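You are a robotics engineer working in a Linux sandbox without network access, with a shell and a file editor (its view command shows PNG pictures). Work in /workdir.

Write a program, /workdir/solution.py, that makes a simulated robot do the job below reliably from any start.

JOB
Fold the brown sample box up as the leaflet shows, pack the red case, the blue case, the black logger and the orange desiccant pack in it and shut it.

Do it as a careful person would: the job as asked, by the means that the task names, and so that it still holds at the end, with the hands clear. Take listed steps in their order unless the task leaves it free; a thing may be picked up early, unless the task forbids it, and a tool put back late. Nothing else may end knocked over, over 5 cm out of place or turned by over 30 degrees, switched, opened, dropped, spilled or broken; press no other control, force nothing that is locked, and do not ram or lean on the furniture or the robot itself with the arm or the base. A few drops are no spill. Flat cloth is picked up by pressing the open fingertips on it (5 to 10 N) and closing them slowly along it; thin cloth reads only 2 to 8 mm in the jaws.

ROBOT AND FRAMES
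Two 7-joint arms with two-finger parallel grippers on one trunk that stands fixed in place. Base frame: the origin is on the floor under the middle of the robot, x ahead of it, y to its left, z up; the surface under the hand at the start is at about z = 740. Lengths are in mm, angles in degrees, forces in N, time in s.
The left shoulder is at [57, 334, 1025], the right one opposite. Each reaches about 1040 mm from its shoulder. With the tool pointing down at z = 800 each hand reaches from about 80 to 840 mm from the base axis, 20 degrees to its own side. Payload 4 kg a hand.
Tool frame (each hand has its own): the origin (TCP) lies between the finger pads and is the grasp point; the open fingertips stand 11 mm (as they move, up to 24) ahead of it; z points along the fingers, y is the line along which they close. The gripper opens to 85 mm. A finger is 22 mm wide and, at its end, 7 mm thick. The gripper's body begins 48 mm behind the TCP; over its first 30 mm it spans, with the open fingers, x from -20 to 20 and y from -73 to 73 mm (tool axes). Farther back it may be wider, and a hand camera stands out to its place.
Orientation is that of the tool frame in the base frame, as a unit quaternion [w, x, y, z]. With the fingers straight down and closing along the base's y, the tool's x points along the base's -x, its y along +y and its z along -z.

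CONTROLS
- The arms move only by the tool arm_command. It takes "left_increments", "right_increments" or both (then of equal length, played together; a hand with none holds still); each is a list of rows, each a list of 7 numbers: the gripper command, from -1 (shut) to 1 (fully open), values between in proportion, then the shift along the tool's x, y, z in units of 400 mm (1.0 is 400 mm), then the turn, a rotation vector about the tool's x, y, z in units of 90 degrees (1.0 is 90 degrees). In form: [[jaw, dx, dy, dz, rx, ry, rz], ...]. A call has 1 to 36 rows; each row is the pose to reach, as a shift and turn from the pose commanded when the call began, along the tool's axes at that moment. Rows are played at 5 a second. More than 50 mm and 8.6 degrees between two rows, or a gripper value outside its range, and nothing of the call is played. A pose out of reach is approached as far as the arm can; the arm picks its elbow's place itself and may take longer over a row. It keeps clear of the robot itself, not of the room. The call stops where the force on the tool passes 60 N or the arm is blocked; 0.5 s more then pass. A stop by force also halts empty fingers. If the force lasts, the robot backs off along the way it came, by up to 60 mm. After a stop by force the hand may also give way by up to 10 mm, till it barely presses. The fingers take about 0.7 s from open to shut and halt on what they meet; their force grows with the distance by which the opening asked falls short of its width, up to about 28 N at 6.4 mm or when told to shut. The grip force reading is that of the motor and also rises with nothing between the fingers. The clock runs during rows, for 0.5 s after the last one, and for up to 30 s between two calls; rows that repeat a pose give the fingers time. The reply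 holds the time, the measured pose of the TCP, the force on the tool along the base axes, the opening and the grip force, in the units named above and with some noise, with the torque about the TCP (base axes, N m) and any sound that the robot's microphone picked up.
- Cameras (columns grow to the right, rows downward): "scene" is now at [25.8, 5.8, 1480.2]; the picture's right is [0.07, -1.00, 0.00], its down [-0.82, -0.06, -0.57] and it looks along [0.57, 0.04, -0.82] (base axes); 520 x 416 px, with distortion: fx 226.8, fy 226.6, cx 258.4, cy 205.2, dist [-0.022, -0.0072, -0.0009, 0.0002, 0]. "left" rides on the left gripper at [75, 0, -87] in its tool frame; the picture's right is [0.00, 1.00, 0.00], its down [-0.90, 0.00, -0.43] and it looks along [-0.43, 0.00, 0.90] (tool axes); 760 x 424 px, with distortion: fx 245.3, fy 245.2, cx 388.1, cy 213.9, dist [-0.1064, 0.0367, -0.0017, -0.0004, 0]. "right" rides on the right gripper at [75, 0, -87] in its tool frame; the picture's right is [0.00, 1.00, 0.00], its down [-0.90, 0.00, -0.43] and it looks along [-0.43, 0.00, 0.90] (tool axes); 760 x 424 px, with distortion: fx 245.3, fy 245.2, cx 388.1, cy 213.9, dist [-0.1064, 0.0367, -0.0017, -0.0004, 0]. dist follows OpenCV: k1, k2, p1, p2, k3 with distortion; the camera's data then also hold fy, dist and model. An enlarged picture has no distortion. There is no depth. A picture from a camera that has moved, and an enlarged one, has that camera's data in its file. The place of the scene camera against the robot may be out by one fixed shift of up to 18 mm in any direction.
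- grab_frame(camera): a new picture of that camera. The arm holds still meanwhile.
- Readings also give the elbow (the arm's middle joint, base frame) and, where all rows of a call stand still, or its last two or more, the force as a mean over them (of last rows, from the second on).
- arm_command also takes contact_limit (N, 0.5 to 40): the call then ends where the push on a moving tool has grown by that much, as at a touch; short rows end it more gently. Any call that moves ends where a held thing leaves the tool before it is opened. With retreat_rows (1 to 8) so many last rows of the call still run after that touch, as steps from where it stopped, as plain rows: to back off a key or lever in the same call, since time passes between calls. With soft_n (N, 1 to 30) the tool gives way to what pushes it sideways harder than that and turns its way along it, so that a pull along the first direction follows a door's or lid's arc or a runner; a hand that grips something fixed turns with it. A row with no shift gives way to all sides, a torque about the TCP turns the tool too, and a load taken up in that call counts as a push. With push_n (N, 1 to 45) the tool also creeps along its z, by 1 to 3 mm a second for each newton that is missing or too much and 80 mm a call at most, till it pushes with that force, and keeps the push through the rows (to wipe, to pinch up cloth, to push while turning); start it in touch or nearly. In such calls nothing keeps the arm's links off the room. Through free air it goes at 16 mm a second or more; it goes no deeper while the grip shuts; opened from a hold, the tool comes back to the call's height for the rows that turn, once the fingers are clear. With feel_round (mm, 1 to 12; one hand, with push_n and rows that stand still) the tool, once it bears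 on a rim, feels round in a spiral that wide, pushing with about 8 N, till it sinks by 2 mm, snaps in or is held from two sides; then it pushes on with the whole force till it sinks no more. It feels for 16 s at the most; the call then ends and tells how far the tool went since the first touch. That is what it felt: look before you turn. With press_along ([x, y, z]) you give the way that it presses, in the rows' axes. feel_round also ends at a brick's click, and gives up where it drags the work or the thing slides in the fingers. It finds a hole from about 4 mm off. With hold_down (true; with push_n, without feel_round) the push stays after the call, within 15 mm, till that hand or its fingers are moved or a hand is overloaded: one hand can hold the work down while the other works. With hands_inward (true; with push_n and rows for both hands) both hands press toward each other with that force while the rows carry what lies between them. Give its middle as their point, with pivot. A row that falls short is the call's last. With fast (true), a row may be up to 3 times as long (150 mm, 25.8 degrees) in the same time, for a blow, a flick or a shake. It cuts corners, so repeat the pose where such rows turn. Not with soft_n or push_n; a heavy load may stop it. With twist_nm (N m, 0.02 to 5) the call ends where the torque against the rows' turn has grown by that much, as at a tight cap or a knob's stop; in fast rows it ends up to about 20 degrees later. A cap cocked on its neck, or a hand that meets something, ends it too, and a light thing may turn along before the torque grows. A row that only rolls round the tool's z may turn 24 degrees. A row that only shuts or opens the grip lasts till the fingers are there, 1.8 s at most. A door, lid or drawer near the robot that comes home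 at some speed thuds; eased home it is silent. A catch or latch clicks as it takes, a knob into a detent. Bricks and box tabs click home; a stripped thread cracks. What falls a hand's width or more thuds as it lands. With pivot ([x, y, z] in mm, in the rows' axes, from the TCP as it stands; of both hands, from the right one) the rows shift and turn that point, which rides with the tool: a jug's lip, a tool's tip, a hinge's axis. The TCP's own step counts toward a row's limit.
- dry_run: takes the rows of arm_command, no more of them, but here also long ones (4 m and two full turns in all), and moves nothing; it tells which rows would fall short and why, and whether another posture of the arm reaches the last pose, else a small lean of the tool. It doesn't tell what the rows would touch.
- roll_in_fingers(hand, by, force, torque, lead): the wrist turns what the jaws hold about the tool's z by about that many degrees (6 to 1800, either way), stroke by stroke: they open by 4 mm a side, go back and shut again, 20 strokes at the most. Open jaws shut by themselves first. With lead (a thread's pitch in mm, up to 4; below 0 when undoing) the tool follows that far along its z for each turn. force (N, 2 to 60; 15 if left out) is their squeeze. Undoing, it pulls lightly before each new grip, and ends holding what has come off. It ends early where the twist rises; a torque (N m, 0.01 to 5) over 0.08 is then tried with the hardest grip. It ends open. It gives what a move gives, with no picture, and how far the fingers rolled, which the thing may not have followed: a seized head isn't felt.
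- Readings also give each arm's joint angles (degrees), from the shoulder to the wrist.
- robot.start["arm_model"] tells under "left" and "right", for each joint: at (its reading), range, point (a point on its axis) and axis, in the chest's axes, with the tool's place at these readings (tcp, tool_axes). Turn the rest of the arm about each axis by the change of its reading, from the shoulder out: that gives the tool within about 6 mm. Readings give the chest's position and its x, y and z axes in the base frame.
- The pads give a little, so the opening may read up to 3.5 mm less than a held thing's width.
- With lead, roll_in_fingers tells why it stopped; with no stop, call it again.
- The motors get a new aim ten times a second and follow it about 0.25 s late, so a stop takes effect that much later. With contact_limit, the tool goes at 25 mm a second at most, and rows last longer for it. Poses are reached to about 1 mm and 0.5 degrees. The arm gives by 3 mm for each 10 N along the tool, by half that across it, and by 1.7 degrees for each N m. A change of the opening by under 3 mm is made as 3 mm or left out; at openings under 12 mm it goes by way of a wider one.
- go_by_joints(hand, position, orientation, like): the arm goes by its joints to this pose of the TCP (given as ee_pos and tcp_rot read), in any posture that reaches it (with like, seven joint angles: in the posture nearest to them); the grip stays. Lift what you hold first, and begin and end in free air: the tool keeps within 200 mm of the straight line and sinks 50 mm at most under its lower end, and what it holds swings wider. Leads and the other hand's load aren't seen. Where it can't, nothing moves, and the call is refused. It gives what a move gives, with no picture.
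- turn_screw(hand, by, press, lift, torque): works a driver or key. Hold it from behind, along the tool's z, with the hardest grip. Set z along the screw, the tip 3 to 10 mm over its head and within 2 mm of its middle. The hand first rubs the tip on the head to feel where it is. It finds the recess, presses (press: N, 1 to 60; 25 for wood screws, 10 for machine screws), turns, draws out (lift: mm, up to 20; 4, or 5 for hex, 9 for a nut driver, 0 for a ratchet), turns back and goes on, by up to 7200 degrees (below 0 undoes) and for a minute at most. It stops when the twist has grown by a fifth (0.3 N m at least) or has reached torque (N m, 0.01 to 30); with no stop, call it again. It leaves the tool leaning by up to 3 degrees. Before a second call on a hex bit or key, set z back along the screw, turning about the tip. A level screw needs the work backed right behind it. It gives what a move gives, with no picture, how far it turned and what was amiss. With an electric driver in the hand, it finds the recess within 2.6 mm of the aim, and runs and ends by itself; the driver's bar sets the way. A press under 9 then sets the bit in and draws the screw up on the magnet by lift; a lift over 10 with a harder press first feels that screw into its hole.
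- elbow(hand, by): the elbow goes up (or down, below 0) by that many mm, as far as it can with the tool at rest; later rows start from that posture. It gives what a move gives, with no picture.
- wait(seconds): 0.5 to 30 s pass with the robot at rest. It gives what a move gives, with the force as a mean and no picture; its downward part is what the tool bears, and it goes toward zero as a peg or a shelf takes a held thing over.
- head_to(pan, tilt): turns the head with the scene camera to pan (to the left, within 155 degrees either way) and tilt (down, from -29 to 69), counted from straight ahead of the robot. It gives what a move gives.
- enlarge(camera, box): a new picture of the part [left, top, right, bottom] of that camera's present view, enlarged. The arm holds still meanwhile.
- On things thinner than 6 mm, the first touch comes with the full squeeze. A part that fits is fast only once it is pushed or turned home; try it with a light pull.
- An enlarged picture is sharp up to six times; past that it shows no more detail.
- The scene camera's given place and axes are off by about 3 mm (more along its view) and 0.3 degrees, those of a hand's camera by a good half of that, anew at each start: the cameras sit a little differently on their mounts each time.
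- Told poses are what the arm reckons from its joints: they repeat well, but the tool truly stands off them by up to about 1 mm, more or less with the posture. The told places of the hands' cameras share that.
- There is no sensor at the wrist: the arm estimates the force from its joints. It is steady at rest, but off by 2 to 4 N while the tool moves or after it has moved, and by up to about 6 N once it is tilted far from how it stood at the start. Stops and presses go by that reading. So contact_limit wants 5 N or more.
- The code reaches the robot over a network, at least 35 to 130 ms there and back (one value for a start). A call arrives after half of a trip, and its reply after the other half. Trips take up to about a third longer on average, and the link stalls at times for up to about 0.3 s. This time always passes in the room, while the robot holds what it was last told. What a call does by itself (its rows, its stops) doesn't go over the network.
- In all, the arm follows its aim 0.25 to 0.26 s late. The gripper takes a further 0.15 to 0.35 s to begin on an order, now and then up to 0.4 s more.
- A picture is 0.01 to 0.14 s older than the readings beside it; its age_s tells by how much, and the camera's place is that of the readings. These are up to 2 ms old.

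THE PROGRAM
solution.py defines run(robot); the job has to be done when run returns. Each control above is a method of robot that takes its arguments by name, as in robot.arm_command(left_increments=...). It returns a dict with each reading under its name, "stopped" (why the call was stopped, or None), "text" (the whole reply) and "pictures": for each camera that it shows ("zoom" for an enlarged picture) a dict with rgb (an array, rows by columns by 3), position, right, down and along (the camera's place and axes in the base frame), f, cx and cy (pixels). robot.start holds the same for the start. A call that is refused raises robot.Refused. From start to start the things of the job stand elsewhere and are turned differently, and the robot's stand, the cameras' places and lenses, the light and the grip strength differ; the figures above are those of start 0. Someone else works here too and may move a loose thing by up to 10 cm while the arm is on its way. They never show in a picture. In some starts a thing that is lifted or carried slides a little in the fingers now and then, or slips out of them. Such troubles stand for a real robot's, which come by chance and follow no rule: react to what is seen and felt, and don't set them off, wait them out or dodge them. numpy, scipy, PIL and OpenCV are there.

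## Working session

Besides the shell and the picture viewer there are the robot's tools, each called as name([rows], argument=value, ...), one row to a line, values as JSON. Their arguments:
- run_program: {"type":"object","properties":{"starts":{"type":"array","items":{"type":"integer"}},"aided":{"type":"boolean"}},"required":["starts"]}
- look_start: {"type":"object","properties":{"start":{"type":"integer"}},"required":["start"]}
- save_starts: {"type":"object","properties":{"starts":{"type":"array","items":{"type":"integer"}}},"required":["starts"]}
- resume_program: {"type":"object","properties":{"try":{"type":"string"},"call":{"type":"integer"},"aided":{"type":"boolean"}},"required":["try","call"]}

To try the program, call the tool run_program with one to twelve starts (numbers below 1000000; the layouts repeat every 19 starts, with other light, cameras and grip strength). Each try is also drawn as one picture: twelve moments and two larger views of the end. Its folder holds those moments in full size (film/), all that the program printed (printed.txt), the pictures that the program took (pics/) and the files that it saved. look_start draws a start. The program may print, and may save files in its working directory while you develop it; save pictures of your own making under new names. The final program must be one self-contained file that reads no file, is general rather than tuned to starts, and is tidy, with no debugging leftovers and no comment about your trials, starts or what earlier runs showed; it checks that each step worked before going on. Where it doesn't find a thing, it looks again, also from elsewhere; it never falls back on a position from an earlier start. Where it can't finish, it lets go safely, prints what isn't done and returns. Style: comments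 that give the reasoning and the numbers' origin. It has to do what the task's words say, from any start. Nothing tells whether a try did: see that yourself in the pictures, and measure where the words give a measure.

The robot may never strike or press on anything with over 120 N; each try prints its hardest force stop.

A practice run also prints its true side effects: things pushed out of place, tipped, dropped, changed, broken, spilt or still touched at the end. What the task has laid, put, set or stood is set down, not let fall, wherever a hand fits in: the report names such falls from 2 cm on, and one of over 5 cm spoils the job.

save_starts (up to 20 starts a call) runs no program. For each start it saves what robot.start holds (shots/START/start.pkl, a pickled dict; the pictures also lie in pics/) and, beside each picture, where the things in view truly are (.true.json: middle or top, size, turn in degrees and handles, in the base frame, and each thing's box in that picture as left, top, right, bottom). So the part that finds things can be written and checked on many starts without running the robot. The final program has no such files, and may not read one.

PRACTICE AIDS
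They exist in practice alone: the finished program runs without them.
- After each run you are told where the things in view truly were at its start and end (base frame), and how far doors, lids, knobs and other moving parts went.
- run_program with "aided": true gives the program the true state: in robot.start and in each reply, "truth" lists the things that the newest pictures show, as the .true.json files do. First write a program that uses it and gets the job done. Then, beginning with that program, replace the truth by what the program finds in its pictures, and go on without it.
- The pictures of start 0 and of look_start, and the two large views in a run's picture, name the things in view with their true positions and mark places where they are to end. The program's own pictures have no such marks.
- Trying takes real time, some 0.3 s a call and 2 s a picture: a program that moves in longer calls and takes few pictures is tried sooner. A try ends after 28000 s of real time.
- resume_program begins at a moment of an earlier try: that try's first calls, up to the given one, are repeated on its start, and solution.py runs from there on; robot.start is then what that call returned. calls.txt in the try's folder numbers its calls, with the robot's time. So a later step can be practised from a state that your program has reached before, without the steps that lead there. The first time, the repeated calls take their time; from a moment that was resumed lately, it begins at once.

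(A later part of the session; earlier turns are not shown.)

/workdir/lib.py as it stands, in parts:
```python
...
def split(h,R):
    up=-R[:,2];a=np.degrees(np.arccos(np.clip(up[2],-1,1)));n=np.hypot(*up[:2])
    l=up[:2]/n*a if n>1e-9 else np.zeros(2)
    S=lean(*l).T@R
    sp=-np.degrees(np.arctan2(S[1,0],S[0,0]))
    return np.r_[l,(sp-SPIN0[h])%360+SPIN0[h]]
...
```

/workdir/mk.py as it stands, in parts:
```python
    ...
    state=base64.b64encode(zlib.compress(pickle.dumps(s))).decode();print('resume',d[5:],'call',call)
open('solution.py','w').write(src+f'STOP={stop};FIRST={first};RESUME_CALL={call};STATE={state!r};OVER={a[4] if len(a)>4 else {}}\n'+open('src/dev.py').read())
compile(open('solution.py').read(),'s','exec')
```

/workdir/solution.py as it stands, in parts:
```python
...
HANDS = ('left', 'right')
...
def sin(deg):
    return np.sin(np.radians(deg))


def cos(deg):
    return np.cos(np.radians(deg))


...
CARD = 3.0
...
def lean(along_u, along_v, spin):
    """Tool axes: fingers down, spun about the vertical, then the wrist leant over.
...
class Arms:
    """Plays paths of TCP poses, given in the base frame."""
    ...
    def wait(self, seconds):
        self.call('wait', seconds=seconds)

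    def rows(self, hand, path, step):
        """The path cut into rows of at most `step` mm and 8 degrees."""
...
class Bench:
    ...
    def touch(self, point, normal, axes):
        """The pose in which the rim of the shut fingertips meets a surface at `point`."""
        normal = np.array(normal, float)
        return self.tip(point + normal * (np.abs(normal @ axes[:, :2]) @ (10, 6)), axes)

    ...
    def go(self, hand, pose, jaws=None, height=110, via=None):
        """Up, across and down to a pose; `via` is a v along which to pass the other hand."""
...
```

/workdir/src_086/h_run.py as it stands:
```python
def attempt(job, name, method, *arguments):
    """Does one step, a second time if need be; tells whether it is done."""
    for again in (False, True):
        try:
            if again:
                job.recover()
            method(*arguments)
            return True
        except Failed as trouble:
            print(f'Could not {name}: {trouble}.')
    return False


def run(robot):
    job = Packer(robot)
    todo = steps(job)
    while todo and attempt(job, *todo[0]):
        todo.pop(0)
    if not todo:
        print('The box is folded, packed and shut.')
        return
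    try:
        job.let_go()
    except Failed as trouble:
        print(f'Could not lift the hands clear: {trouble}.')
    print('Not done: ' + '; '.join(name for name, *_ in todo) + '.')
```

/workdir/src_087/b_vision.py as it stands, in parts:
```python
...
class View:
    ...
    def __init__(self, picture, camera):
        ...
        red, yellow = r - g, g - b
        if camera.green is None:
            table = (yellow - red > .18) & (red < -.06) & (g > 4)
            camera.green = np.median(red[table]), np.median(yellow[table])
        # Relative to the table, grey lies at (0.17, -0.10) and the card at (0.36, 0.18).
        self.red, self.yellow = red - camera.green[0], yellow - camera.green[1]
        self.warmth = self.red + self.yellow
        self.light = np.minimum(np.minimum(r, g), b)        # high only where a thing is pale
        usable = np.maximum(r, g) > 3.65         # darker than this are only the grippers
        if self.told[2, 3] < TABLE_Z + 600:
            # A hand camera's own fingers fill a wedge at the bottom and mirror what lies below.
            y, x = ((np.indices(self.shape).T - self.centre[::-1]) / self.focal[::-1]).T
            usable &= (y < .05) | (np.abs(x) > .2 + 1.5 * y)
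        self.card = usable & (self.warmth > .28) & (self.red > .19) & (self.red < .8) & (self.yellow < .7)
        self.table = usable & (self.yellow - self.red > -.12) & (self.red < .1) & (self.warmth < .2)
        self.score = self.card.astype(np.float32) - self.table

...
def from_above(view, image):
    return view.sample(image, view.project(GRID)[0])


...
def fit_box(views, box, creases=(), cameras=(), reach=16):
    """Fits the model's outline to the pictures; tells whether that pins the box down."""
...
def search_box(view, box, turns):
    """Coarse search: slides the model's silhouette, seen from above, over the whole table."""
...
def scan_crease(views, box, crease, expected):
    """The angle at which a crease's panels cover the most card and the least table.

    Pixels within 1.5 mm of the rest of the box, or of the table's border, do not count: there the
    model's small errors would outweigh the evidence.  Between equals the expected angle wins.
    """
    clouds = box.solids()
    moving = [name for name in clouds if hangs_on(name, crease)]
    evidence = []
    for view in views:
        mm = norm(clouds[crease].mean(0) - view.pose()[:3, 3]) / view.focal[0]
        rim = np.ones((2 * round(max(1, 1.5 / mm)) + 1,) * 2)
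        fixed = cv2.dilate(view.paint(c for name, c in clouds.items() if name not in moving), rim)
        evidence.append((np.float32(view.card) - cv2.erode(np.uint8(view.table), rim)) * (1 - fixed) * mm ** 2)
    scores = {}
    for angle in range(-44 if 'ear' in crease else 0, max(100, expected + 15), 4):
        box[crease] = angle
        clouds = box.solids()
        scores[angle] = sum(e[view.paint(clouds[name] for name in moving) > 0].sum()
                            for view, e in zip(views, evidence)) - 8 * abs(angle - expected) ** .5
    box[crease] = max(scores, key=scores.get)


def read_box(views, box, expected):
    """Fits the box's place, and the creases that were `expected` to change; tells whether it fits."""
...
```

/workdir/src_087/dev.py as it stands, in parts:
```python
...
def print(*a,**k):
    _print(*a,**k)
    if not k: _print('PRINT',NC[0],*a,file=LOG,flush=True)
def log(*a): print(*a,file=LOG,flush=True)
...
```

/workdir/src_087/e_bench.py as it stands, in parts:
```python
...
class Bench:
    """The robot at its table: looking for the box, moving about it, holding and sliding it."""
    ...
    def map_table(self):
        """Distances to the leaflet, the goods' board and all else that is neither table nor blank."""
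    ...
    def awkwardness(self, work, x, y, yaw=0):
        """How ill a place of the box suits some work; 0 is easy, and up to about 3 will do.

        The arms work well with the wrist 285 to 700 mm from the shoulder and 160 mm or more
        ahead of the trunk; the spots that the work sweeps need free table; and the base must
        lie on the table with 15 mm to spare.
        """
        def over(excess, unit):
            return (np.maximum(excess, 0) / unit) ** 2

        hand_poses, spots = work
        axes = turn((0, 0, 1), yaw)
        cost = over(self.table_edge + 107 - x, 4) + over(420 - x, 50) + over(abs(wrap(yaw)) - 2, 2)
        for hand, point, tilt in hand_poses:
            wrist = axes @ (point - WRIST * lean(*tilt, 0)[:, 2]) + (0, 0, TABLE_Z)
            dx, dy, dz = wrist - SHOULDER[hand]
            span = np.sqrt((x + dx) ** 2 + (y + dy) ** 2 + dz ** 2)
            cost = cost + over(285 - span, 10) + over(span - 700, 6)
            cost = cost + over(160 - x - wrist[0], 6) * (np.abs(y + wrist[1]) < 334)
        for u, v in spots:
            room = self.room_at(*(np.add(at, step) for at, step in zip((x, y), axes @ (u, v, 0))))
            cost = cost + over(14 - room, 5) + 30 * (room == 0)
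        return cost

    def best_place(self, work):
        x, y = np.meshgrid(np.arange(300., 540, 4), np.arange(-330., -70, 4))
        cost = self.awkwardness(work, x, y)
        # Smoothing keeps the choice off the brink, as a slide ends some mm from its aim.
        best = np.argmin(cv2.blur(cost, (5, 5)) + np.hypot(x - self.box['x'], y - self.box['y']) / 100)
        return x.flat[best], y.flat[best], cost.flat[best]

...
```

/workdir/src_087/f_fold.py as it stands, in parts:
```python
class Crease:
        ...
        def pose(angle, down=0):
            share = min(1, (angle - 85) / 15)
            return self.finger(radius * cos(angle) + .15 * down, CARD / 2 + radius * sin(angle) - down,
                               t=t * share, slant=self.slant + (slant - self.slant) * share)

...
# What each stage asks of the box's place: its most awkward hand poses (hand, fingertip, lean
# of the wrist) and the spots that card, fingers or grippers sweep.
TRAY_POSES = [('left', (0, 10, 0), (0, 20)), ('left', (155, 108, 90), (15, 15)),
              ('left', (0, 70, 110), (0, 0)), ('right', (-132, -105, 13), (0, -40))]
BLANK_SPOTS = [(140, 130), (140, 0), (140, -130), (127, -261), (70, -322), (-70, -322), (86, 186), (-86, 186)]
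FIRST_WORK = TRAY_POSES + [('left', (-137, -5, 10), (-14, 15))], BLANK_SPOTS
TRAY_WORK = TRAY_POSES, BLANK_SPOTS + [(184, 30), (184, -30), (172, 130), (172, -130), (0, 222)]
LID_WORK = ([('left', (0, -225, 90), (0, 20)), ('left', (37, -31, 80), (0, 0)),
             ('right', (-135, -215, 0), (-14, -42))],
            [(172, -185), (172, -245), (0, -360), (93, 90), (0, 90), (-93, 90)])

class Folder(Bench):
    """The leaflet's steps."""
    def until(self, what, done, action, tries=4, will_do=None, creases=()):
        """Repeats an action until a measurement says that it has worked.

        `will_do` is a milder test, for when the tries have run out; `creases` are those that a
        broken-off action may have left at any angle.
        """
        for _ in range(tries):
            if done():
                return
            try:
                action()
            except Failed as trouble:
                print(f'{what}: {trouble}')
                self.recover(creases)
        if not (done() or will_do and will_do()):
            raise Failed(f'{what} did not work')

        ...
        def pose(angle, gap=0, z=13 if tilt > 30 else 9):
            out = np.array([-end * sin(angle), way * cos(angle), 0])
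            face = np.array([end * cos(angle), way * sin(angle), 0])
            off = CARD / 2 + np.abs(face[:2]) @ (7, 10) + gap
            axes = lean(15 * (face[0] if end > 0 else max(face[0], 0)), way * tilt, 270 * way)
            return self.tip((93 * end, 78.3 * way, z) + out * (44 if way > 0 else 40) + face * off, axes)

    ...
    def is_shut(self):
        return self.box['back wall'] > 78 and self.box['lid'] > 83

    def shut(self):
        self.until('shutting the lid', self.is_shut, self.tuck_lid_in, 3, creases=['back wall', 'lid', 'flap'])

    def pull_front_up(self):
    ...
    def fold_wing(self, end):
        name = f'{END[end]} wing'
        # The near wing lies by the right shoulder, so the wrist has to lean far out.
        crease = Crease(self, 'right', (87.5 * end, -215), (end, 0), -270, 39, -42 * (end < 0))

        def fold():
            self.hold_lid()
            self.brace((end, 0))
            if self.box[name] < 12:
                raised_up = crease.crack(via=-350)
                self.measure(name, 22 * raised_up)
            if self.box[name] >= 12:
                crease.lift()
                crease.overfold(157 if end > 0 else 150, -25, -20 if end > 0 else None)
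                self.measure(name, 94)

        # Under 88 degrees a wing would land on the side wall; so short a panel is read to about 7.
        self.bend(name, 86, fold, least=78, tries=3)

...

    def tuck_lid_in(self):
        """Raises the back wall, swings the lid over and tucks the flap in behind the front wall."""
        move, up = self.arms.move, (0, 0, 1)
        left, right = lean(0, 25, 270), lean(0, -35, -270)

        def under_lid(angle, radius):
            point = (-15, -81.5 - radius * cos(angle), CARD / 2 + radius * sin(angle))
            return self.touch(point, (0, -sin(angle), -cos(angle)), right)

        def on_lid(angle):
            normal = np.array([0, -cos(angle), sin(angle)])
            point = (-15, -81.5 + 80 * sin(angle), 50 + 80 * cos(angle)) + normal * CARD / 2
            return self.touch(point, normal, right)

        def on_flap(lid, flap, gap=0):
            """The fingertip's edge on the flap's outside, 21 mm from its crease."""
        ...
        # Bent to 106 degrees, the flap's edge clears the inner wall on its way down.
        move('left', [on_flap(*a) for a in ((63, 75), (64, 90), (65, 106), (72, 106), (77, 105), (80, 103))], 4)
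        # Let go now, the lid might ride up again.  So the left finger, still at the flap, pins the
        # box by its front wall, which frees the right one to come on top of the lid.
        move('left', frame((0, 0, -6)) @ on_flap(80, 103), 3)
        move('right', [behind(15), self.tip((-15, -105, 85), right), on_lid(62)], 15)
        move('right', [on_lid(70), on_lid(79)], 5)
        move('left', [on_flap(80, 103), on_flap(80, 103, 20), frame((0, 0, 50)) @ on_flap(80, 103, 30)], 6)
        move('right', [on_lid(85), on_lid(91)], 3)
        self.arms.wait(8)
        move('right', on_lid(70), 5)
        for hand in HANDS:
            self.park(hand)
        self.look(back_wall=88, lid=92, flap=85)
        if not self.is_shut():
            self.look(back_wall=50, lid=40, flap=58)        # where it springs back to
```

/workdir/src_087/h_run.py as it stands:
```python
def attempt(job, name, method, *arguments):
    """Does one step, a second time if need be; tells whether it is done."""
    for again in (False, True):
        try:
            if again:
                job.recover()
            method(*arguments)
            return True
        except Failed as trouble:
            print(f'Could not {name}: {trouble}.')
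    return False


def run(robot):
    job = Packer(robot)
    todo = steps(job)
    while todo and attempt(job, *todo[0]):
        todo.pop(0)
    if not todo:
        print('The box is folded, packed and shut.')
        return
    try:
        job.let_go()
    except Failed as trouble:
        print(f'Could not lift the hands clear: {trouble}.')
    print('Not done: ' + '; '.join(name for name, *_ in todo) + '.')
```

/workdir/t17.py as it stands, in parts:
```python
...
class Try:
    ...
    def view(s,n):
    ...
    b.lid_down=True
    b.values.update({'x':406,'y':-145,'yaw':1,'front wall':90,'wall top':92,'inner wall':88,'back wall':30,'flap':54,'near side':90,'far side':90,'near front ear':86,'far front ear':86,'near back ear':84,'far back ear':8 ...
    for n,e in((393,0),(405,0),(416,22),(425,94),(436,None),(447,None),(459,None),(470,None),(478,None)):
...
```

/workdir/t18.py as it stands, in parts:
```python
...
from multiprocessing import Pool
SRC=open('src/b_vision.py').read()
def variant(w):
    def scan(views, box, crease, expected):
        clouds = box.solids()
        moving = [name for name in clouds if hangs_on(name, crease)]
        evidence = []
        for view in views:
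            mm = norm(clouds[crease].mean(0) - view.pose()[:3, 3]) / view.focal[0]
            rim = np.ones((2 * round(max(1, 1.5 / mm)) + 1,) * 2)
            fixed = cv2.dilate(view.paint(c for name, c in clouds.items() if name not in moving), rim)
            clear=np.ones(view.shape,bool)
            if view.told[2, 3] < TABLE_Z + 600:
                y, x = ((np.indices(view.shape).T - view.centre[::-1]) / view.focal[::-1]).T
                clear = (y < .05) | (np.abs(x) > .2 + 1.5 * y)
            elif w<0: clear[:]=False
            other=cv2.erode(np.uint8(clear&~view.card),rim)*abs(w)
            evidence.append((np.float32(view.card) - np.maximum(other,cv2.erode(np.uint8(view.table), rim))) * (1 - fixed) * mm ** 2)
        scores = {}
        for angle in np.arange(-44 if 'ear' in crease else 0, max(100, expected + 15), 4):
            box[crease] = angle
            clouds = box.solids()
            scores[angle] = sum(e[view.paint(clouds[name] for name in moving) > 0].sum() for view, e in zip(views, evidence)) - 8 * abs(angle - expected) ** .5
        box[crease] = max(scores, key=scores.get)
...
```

```bash
cd /workdir; cat > t19.py <<'E'
from t17 import *
import t17
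exec(''.join(open(f).read() for f in sorted(glob.glob('src/[d-f]_*.py'))),t17.__dict__)
for s in sys.argv[1:]:
    t=Try(glob.glob(f'runs/{s}')[0]);j=t17.Bench.__new__(t17.Bench);j.box=t.box
    j.overview=t.view([f for f in t.files if 'scene' in f][1]);j.map_table()
    print(s,j.table_edge,*[np.array(j.best_place(w)) for w in(t17.FIRST_WORK,t17.TRAY_WORK,t17.LID_WORK)])
    a=from_above(j.overview,j.overview.rgb).astype(np.uint8)[...,::-1].copy();b=a.copy();b[j.room==0]=(0,0,255);b[int((j.table_edge-120)/4)]=255
    cv2.imwrite('v/a.png',cv2.resize(np.hstack([a,b])[::-1,::-1],None,fx=2.5,fy=2.5))
E
python3 t19.py 090_start1916 090_start1935 2>&1 | tail -1; python3 t19.py 086_start1916 090_start1935
```

```text
IndexError: list index out of range
086_start1916 292.0 [ 428. -174.    0.] [ 412. -202.    0.] [ 464. -106.    0.]
090_start1935 292.0 [ 428. -174.    0.] [ 412. -198.    0.] [ 468. -102.    0.]
```

View /workdir/v/a.png

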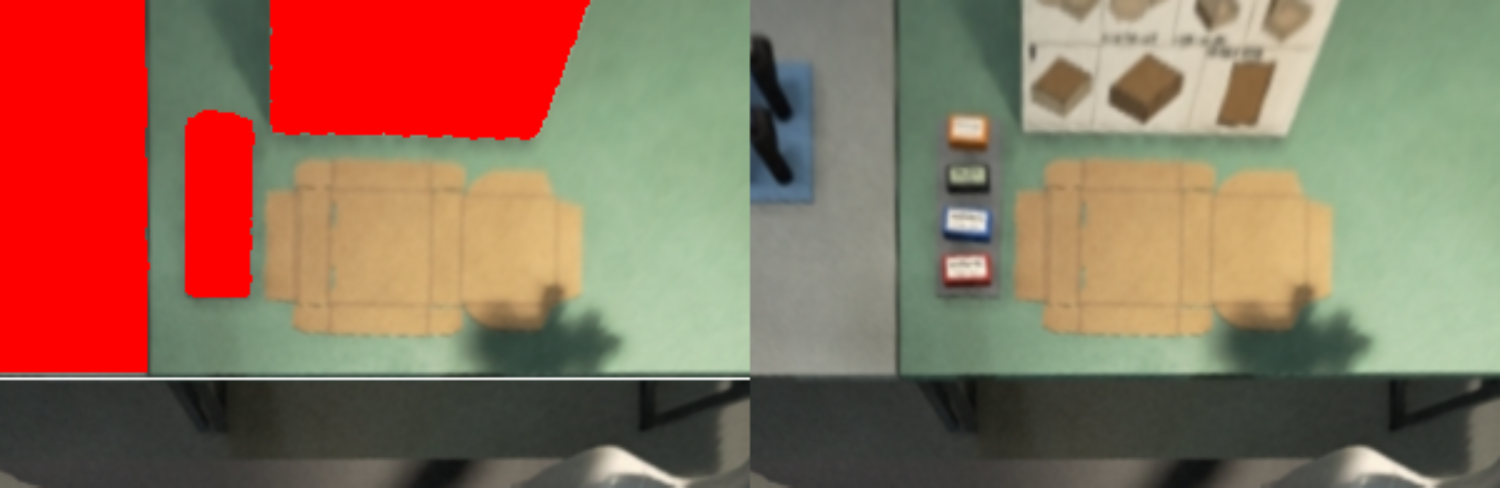

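```bash
cd /workdir; python3 - <<'E'
def sub(f,old,new):
    s=open('src/'+f).read();assert s.count(old)==1,(f,old,s.count(old));open('src/'+f,'w').write(s.replace(old,new))
# vision
sub('b_vision.py',"""        usable = np.maximum(r, g) > 3.65         # darker than this are only the grippers
""","""        self.clear = np.ones(self.shape, bool)
""")
sub('b_vision.py',"""            usable &= (y < .05) | (np.abs(x) > .2 + 1.5 * y)
""","""            self.clear = (y < .05) | (np.abs(x) > .2 + 1.5 * y)
        usable = self.clear & (np.maximum(r, g) > 3.65)         # darker than this are only the grippers
""")
sub('b_vision.py',"""        evidence.append((np.float32(view.card) - cv2.erode(np.uint8(view.table), rim)) * (1 - fixed) * mm ** 2)
""","""        # The near wing may stand against the floor, beyond the table's edge.
        ground = view.clear & ~view.card if crease == 'near wing' else view.table
        evidence.append((np.float32(view.card) - cv2.erode(np.uint8(ground), rim)) * (1 - fixed) * mm ** 2)
""")
sub('b_vision.py',"for angle in range(-44 if","for angle in np.arange(-44 if")
# place
sub('e_bench.py',"""        lie on the table with 15 mm to spare.
""","""        lie on the table with 15 mm to spare.  A panel is easiest to lift with 30 mm of table beyond it.
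""")
sub('e_bench.py',"hand_poses, spots = work\n","hand_poses, spots, panel_end = work\n")
sub('e_bench.py',"""        for hand, point, tilt in hand_poses:
""","""        cost = cost + 1.5 * (x + panel_end < self.table_edge + 30)
        for hand, point, tilt in hand_poses:
""")
sub('f_fold.py',"""# of the wrist) and the spots that card, fingers or grippers sweep.
""","""# of the wrist), the spots that card, fingers or grippers sweep, and the u at which the nearest
# panel to be lifted ends.
""")
sub('f_fold.py',"(-14, 15))], BLANK_SPOTS\n","(-14, 15))], BLANK_SPOTS, -140\n")
sub('f_fold.py',"(172, -130), (0, 222)]\n","(172, -130), (0, 222)], 0\n")
sub('f_fold.py',"(0, 90), (-93, 90)])","(0, 90), (-93, 90)], -126.5)")
E
cat > t20.py <<'E'
from t17 import *
import t17,pickle
exec(''.join(open(f).read() for f in sorted(glob.glob('src/[d-f]_*.py'))),t17.__dict__)
seen={}
for d in sorted(glob.glob('runs/086_*')+glob.glob('runs/090_*')):
    seen.setdefault(int(d.split('start')[1])%19,d)
for k,d in sorted(seen.items()):
    t=Try(d);j=t17.Bench.__new__(t17.Bench);j.box=t.box
    j.overview=t.view([f for f in t.files if 'scene' in f][1]);j.map_table();o=[];x0=t.box['x'],t.box['y']
    for new in(0,1):
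        t.box['x'],t.box['y']=x0
        for w in(t17.FIRST_WORK,t17.TRAY_WORK,t17.LID_WORK):
            p=j.best_place(w if new else (*w[:2],0));t.box['x'],t.box['y']=p[:2]
            o.append(f"{p[0]:.0f},{p[1]:.0f}({j.awkwardness((*w[:2],0),*p[:2]):.1f})")
        o.append('|')
    print(k,j.table_edge,*o)
E
python3 t20.py
```

```text
0 296.0 468,-74(0.0) 432,-162(0.0) 424,-134(0.0) | 472,-74(0.0) 432,-162(0.0) 424,-134(0.0) |
1 292.0 440,-150(0.0) 440,-150(0.0) 432,-130(0.0) | 468,-90(0.0) 452,-126(0.0) 456,-110(0.0) |
2 248.0 440,-150(0.0) 436,-158(0.0) 424,-134(0.0) | 440,-150(0.0) 436,-158(0.0) 424,-134(0.0) |
3 244.0 440,-150(0.0) 436,-158(0.0) 424,-134(0.0) | 440,-150(0.0) 436,-158(0.0) 424,-134(0.0) |
4 296.0 436,-158(0.0) 436,-158(0.0) 424,-134(0.0) | 468,-90(0.0) 464,-94(0.0) 468,-98(0.0) |
5 344.0 468,-74(0.0) 464,-86(0.0) 476,-94(0.0) | 468,-74(0.0) 464,-86(0.0) 508,-74(0.0) |
6 196.0 392,-226(0.3) 356,-246(1.6) 368,-166(1.1) | 392,-226(0.3) 356,-246(1.6) 368,-166(1.1) |
7 292.0 452,-126(0.0) 452,-126(0.0) 448,-118(0.0) | 456,-122(0.0) 452,-122(0.0) 460,-110(0.0) |
8 296.0 428,-174(0.0) 428,-174(0.0) 420,-138(0.0) | 428,-174(0.0) 428,-174(0.0) 464,-106(0.0) |
9 292.0 416,-194(0.0) 416,-194(0.0) 412,-142(0.0) | 468,-90(0.0) 456,-110(0.0) 460,-106(0.0) |
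10 244.0 424,-178(0.0) 424,-178(0.0) 412,-142(0.0) | 424,-178(0.0) 424,-178(0.0) 412,-142(0.0) |
11 248.0 416,-190(0.0) 404,-210(0.1) 412,-142(0.0) | 428,-174(0.0) 404,-210(0.1) 416,-138(0.0) |
12 244.0 440,-150(0.0) 440,-150(0.0) 432,-130(0.0) | 440,-150(0.0) 440,-150(0.0) 432,-130(0.0) |
13 244.0 408,-206(0.1) 408,-206(0.1) 412,-142(0.0) | 424,-182(0.0) 416,-190(0.0) 412,-142(0.0) |
14 248.0 432,-166(0.0) 420,-186(0.0) 412,-142(0.0) | 432,-166(0.0) 420,-186(0.0) 416,-138(0.0) |
15 200.0 380,-230(0.6) 344,-254(2.3) 336,-174(2.8) | 380,-230(0.6) 344,-254(2.3) 336,-174(2.8) |
16 292.0 428,-174(0.0) 412,-198(0.0) 412,-142(0.0) | 428,-174(0.0) 412,-198(0.0) 460,-110(0.0) |
17 200.0 408,-202(0.1) 372,-242(0.9) 392,-154(0.3) | 408,-202(0.1) 372,-242(0.9) 392,-154(0.3) |
18 248.0 456,-114(0.0) 444,-142(0.0) 436,-126(0.0) | 456,-114(0.0) 444,-142(0.0) 436,-126(0.0) |
```

```bash
cd /workdir; cat > t21.py <<'E'
from t17 import *
import re
base={'front wall':90,'wall top':92,'inner wall':88,'back wall':90,'lid':61,'flap':65,'near side':90,'far side':90,'near front ear':86,'far front ear':86,'near back ear':84,'far back ear':86,'far wing':95,'near wing':93}
for d in sorted(glob.glob('runs/086_*')+glob.glob('runs/090_*')):
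    if '1935' in d: continue
    t=Try(d);b=t.box;b.values.update(base);Z=[f for f in t.files if 'zoom' in f][-1];i=t.files.index(Z);V=[t.view(f) for f in t.files[i:i+3]]
    b.values.update({'x':420,'y':-140,'yaw':0,'lid':90,'flap':85});search_box(V[0],b,[-3,0,3]);fit_box(V,b);s=dict(b.values);o=[]
    for e in({'back wall':88,'lid':92,'flap':85},{'back wall':90.1,'lid':61.2,'flap':65.}):
        b.values.update(s);ok=read_box(V,b,e);o.append(f"{ok} {np.array([b[k] for k in e])}")
    print(d[-4:],*o)
E
python3 t21.py
```

```text
1916 True [88.4 89.  84. ] True [88.4 89.1 72.1]
1917 True [87.6 89.3 84. ] True [87.6 89.3 71.8]
1918 True [88.3 88.6 84. ] True [88.3 88.7 73.1]
1919 True [88.1 88.7 84. ] True [88.  88.7 73.7]
1920 True [87.9 88.6 84. ] True [87.9 88.6 73.4]
1921 True [87.9 89.3 84. ] True [87.8 89.4 73. ]
1922 True [87.4 89.2 84. ] True [87.2 89.4 72.7]
1923 True [87.6 89.  84. ] True [87.6 89.  72.3]
1924 True [88.3 89.4 84. ] True [88.2 89.5 71.9]
1925 True [87.3 89.9 84. ] True [87.2 89.9 70.9]
1927 True [88.  89.1 84. ] True [88.  89.2 72.6]
1928 True [87.9 89.6 84. ] True [87.9 89.6 71.1]
1926 True [88.3 88.6 84. ] True [88.4 88.5 73.6]
1929 True [86.2 80.4 85.2] True [86.2 80.3 71.5]
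1930 True [88.6 88.  84. ] True [88.5 88.1 73.4]
1931 True [87.8 89.2 84. ] True [87.8 89.2 73.2]
1932 True [88.6 88.  84. ] True [88.6 88.  72.2]
1933 True [88.8 88.3 84. ] True [88.9 88.3 72.6]
1934 True [87.8 89.1 84. ] True [87.7 89.2 70.4]
1936 True [87.8 89.5 84. ] True [87.7 89.5 72.2]
1937 True [87.4 89.9 84. ] True [87.4 89.9 73.2]
1938 True [87.9 89.1 84. ] True [87.9 89.1 73.3]
1939 True [87.7 89.4 84. ] True [87.6 89.6 73.4]
```

```bash
cd /workdir; python3 - <<'E'
def sub(f,old,new,n=1):
    s=open('src/'+f).read();assert s.count(old)==n,(f,old,s.count(old));open('src/'+f,'w').write(s.replace(old,new))
F='f_fold.py'
sub(F,"self.box['lid'] > 83","self.box['lid'] > 86")
sub(F,"""        self.until('shutting the lid', self.is_shut, self.tuck_lid_in, 3, creases=['back wall', 'lid', 'flap'])
""","""        def close():
            if self.box['back wall'] > 78 and self.box['lid'] > 74:     # the flap is behind the front wall
                self.go('right', self.on_lid(62), 0, 150)
            else:
                self.tuck_lid_in()
            self.press_lid_home()

        self.until('shutting the lid', self.is_shut, close, creases=['back wall', 'lid', 'flap'])
""")
sub(F,"least=78, tries=3)","least=78, tries=5)")
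sub(F,'''    def tuck_lid_in(self):
        """Raises the back wall, swings the lid over and tucks the flap in behind the front wall."""
        move, up = self.arms.move, (0, 0, 1)
''','''    def on_lid(self, angle):
        """The right fingertip on the lid's outside, 80 mm from its crease, with the back wall upright."""
        normal = np.array([0, -cos(angle), sin(angle)])
        point = (-15, -81.5 + 80 * sin(angle), 50 + 80 * cos(angle)) + normal * CARD / 2
        return self.touch(point, normal, lean(0, -35, -270))

    def tuck_lid_in(self):
        """Raises the back wall, swings the lid over and tucks the flap in behind the front wall."""
        move, on_lid, up = self.arms.move, self.on_lid, (0, 0, 1)
''')
sub(F,'''        def on_lid(angle):
            normal = np.array([0, -cos(angle), sin(angle)])
            point = (-15, -81.5 + 80 * sin(angle), 50 + 80 * cos(angle)) + normal * CARD / 2
            return self.touch(point, normal, right)

''','')
sub(F,"""        move('right', [on_lid(85), on_lid(91)], 3)
        self.arms.wait(8)
        move('right', on_lid(70), 5)
""","""
    def press_lid_home(self):
        self.arms.move('right', [self.on_lid(85), self.on_lid(91)], 3)
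        self.arms.wait(8)
        self.arms.move('right', self.on_lid(70), 5)
""")
sub('h_run.py',"""        except Failed as trouble:
            print(f'Could not {name}: {trouble}.')
""","""        except Exception as trouble:        # whatever it is, the hands must not be left on the work
            print(f'Could not {name}: {trouble}.')
""")
s=open('src/dev.py').read()
s+='''
if OVER.get('faults'):
    RATE=OVER['faults'];OVER={};RNG=np.random.default_rng(int(time.time()*1000)%1000003);LASTF=[0];_play2=Arms.play;_rec=Folder.recover;INREC=[0]
    def rec(s,*a):
        INREC[0]=1
        try: _rec(s,*a)
        finally: INREC[0]=0
    Folder.recover=rec
    def play2(s,rows,**k):
        j=JOB[0];f=sys._getframe(1);names=[]
        while f: names.append(f.f_code.co_name);f=f.f_back
        rate=RATE*(4 if 'tuck_lid_in' in names else 1 if j.holder else 0)
        if INREC[0] or NC[0]-LASTF[0]<45 or len(rows)>1 or RNG.random()>rate: return _play2(s,rows,**k)
        (h,r),=rows.items();n=RNG.integers(1,len(r)+1);_play2(s,{h:r[:n]},**k);LASTF[0]=NC[0]
        _play2(s,{g:[s.pose(g)]*2 for g in HANDS})
        log('FAULT',NC[0],n,len(r),[x for x in names if x not in('move','<lambda>','until','bend')][:3]);return 'FAKE'
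    Arms.play=play2
_att=attempt
def attempt(job,name,method,*a):
    def m(*a):
        try: method(*a)
        except Failed: raise
        except Exception:
            import traceback;log('BUG',traceback.format_exc());raise
    return _att(job,name,m,*a)
'''
open('src/dev.py','w').write(s)
E
cat > mkf.sh <<'E'
python3 mk.py 99 && sed -i "s/;OVER={}\$/;OVER={'faults':$1}/" solution.py && grep -n "^STOP=" solution.py | cut -c1-100
E
bash mkf.sh 0.02
```

```text
1703:STOP=99;FIRST=0;RESUME_CALL=0;STATE='';OVER={'faults':0.02}
```

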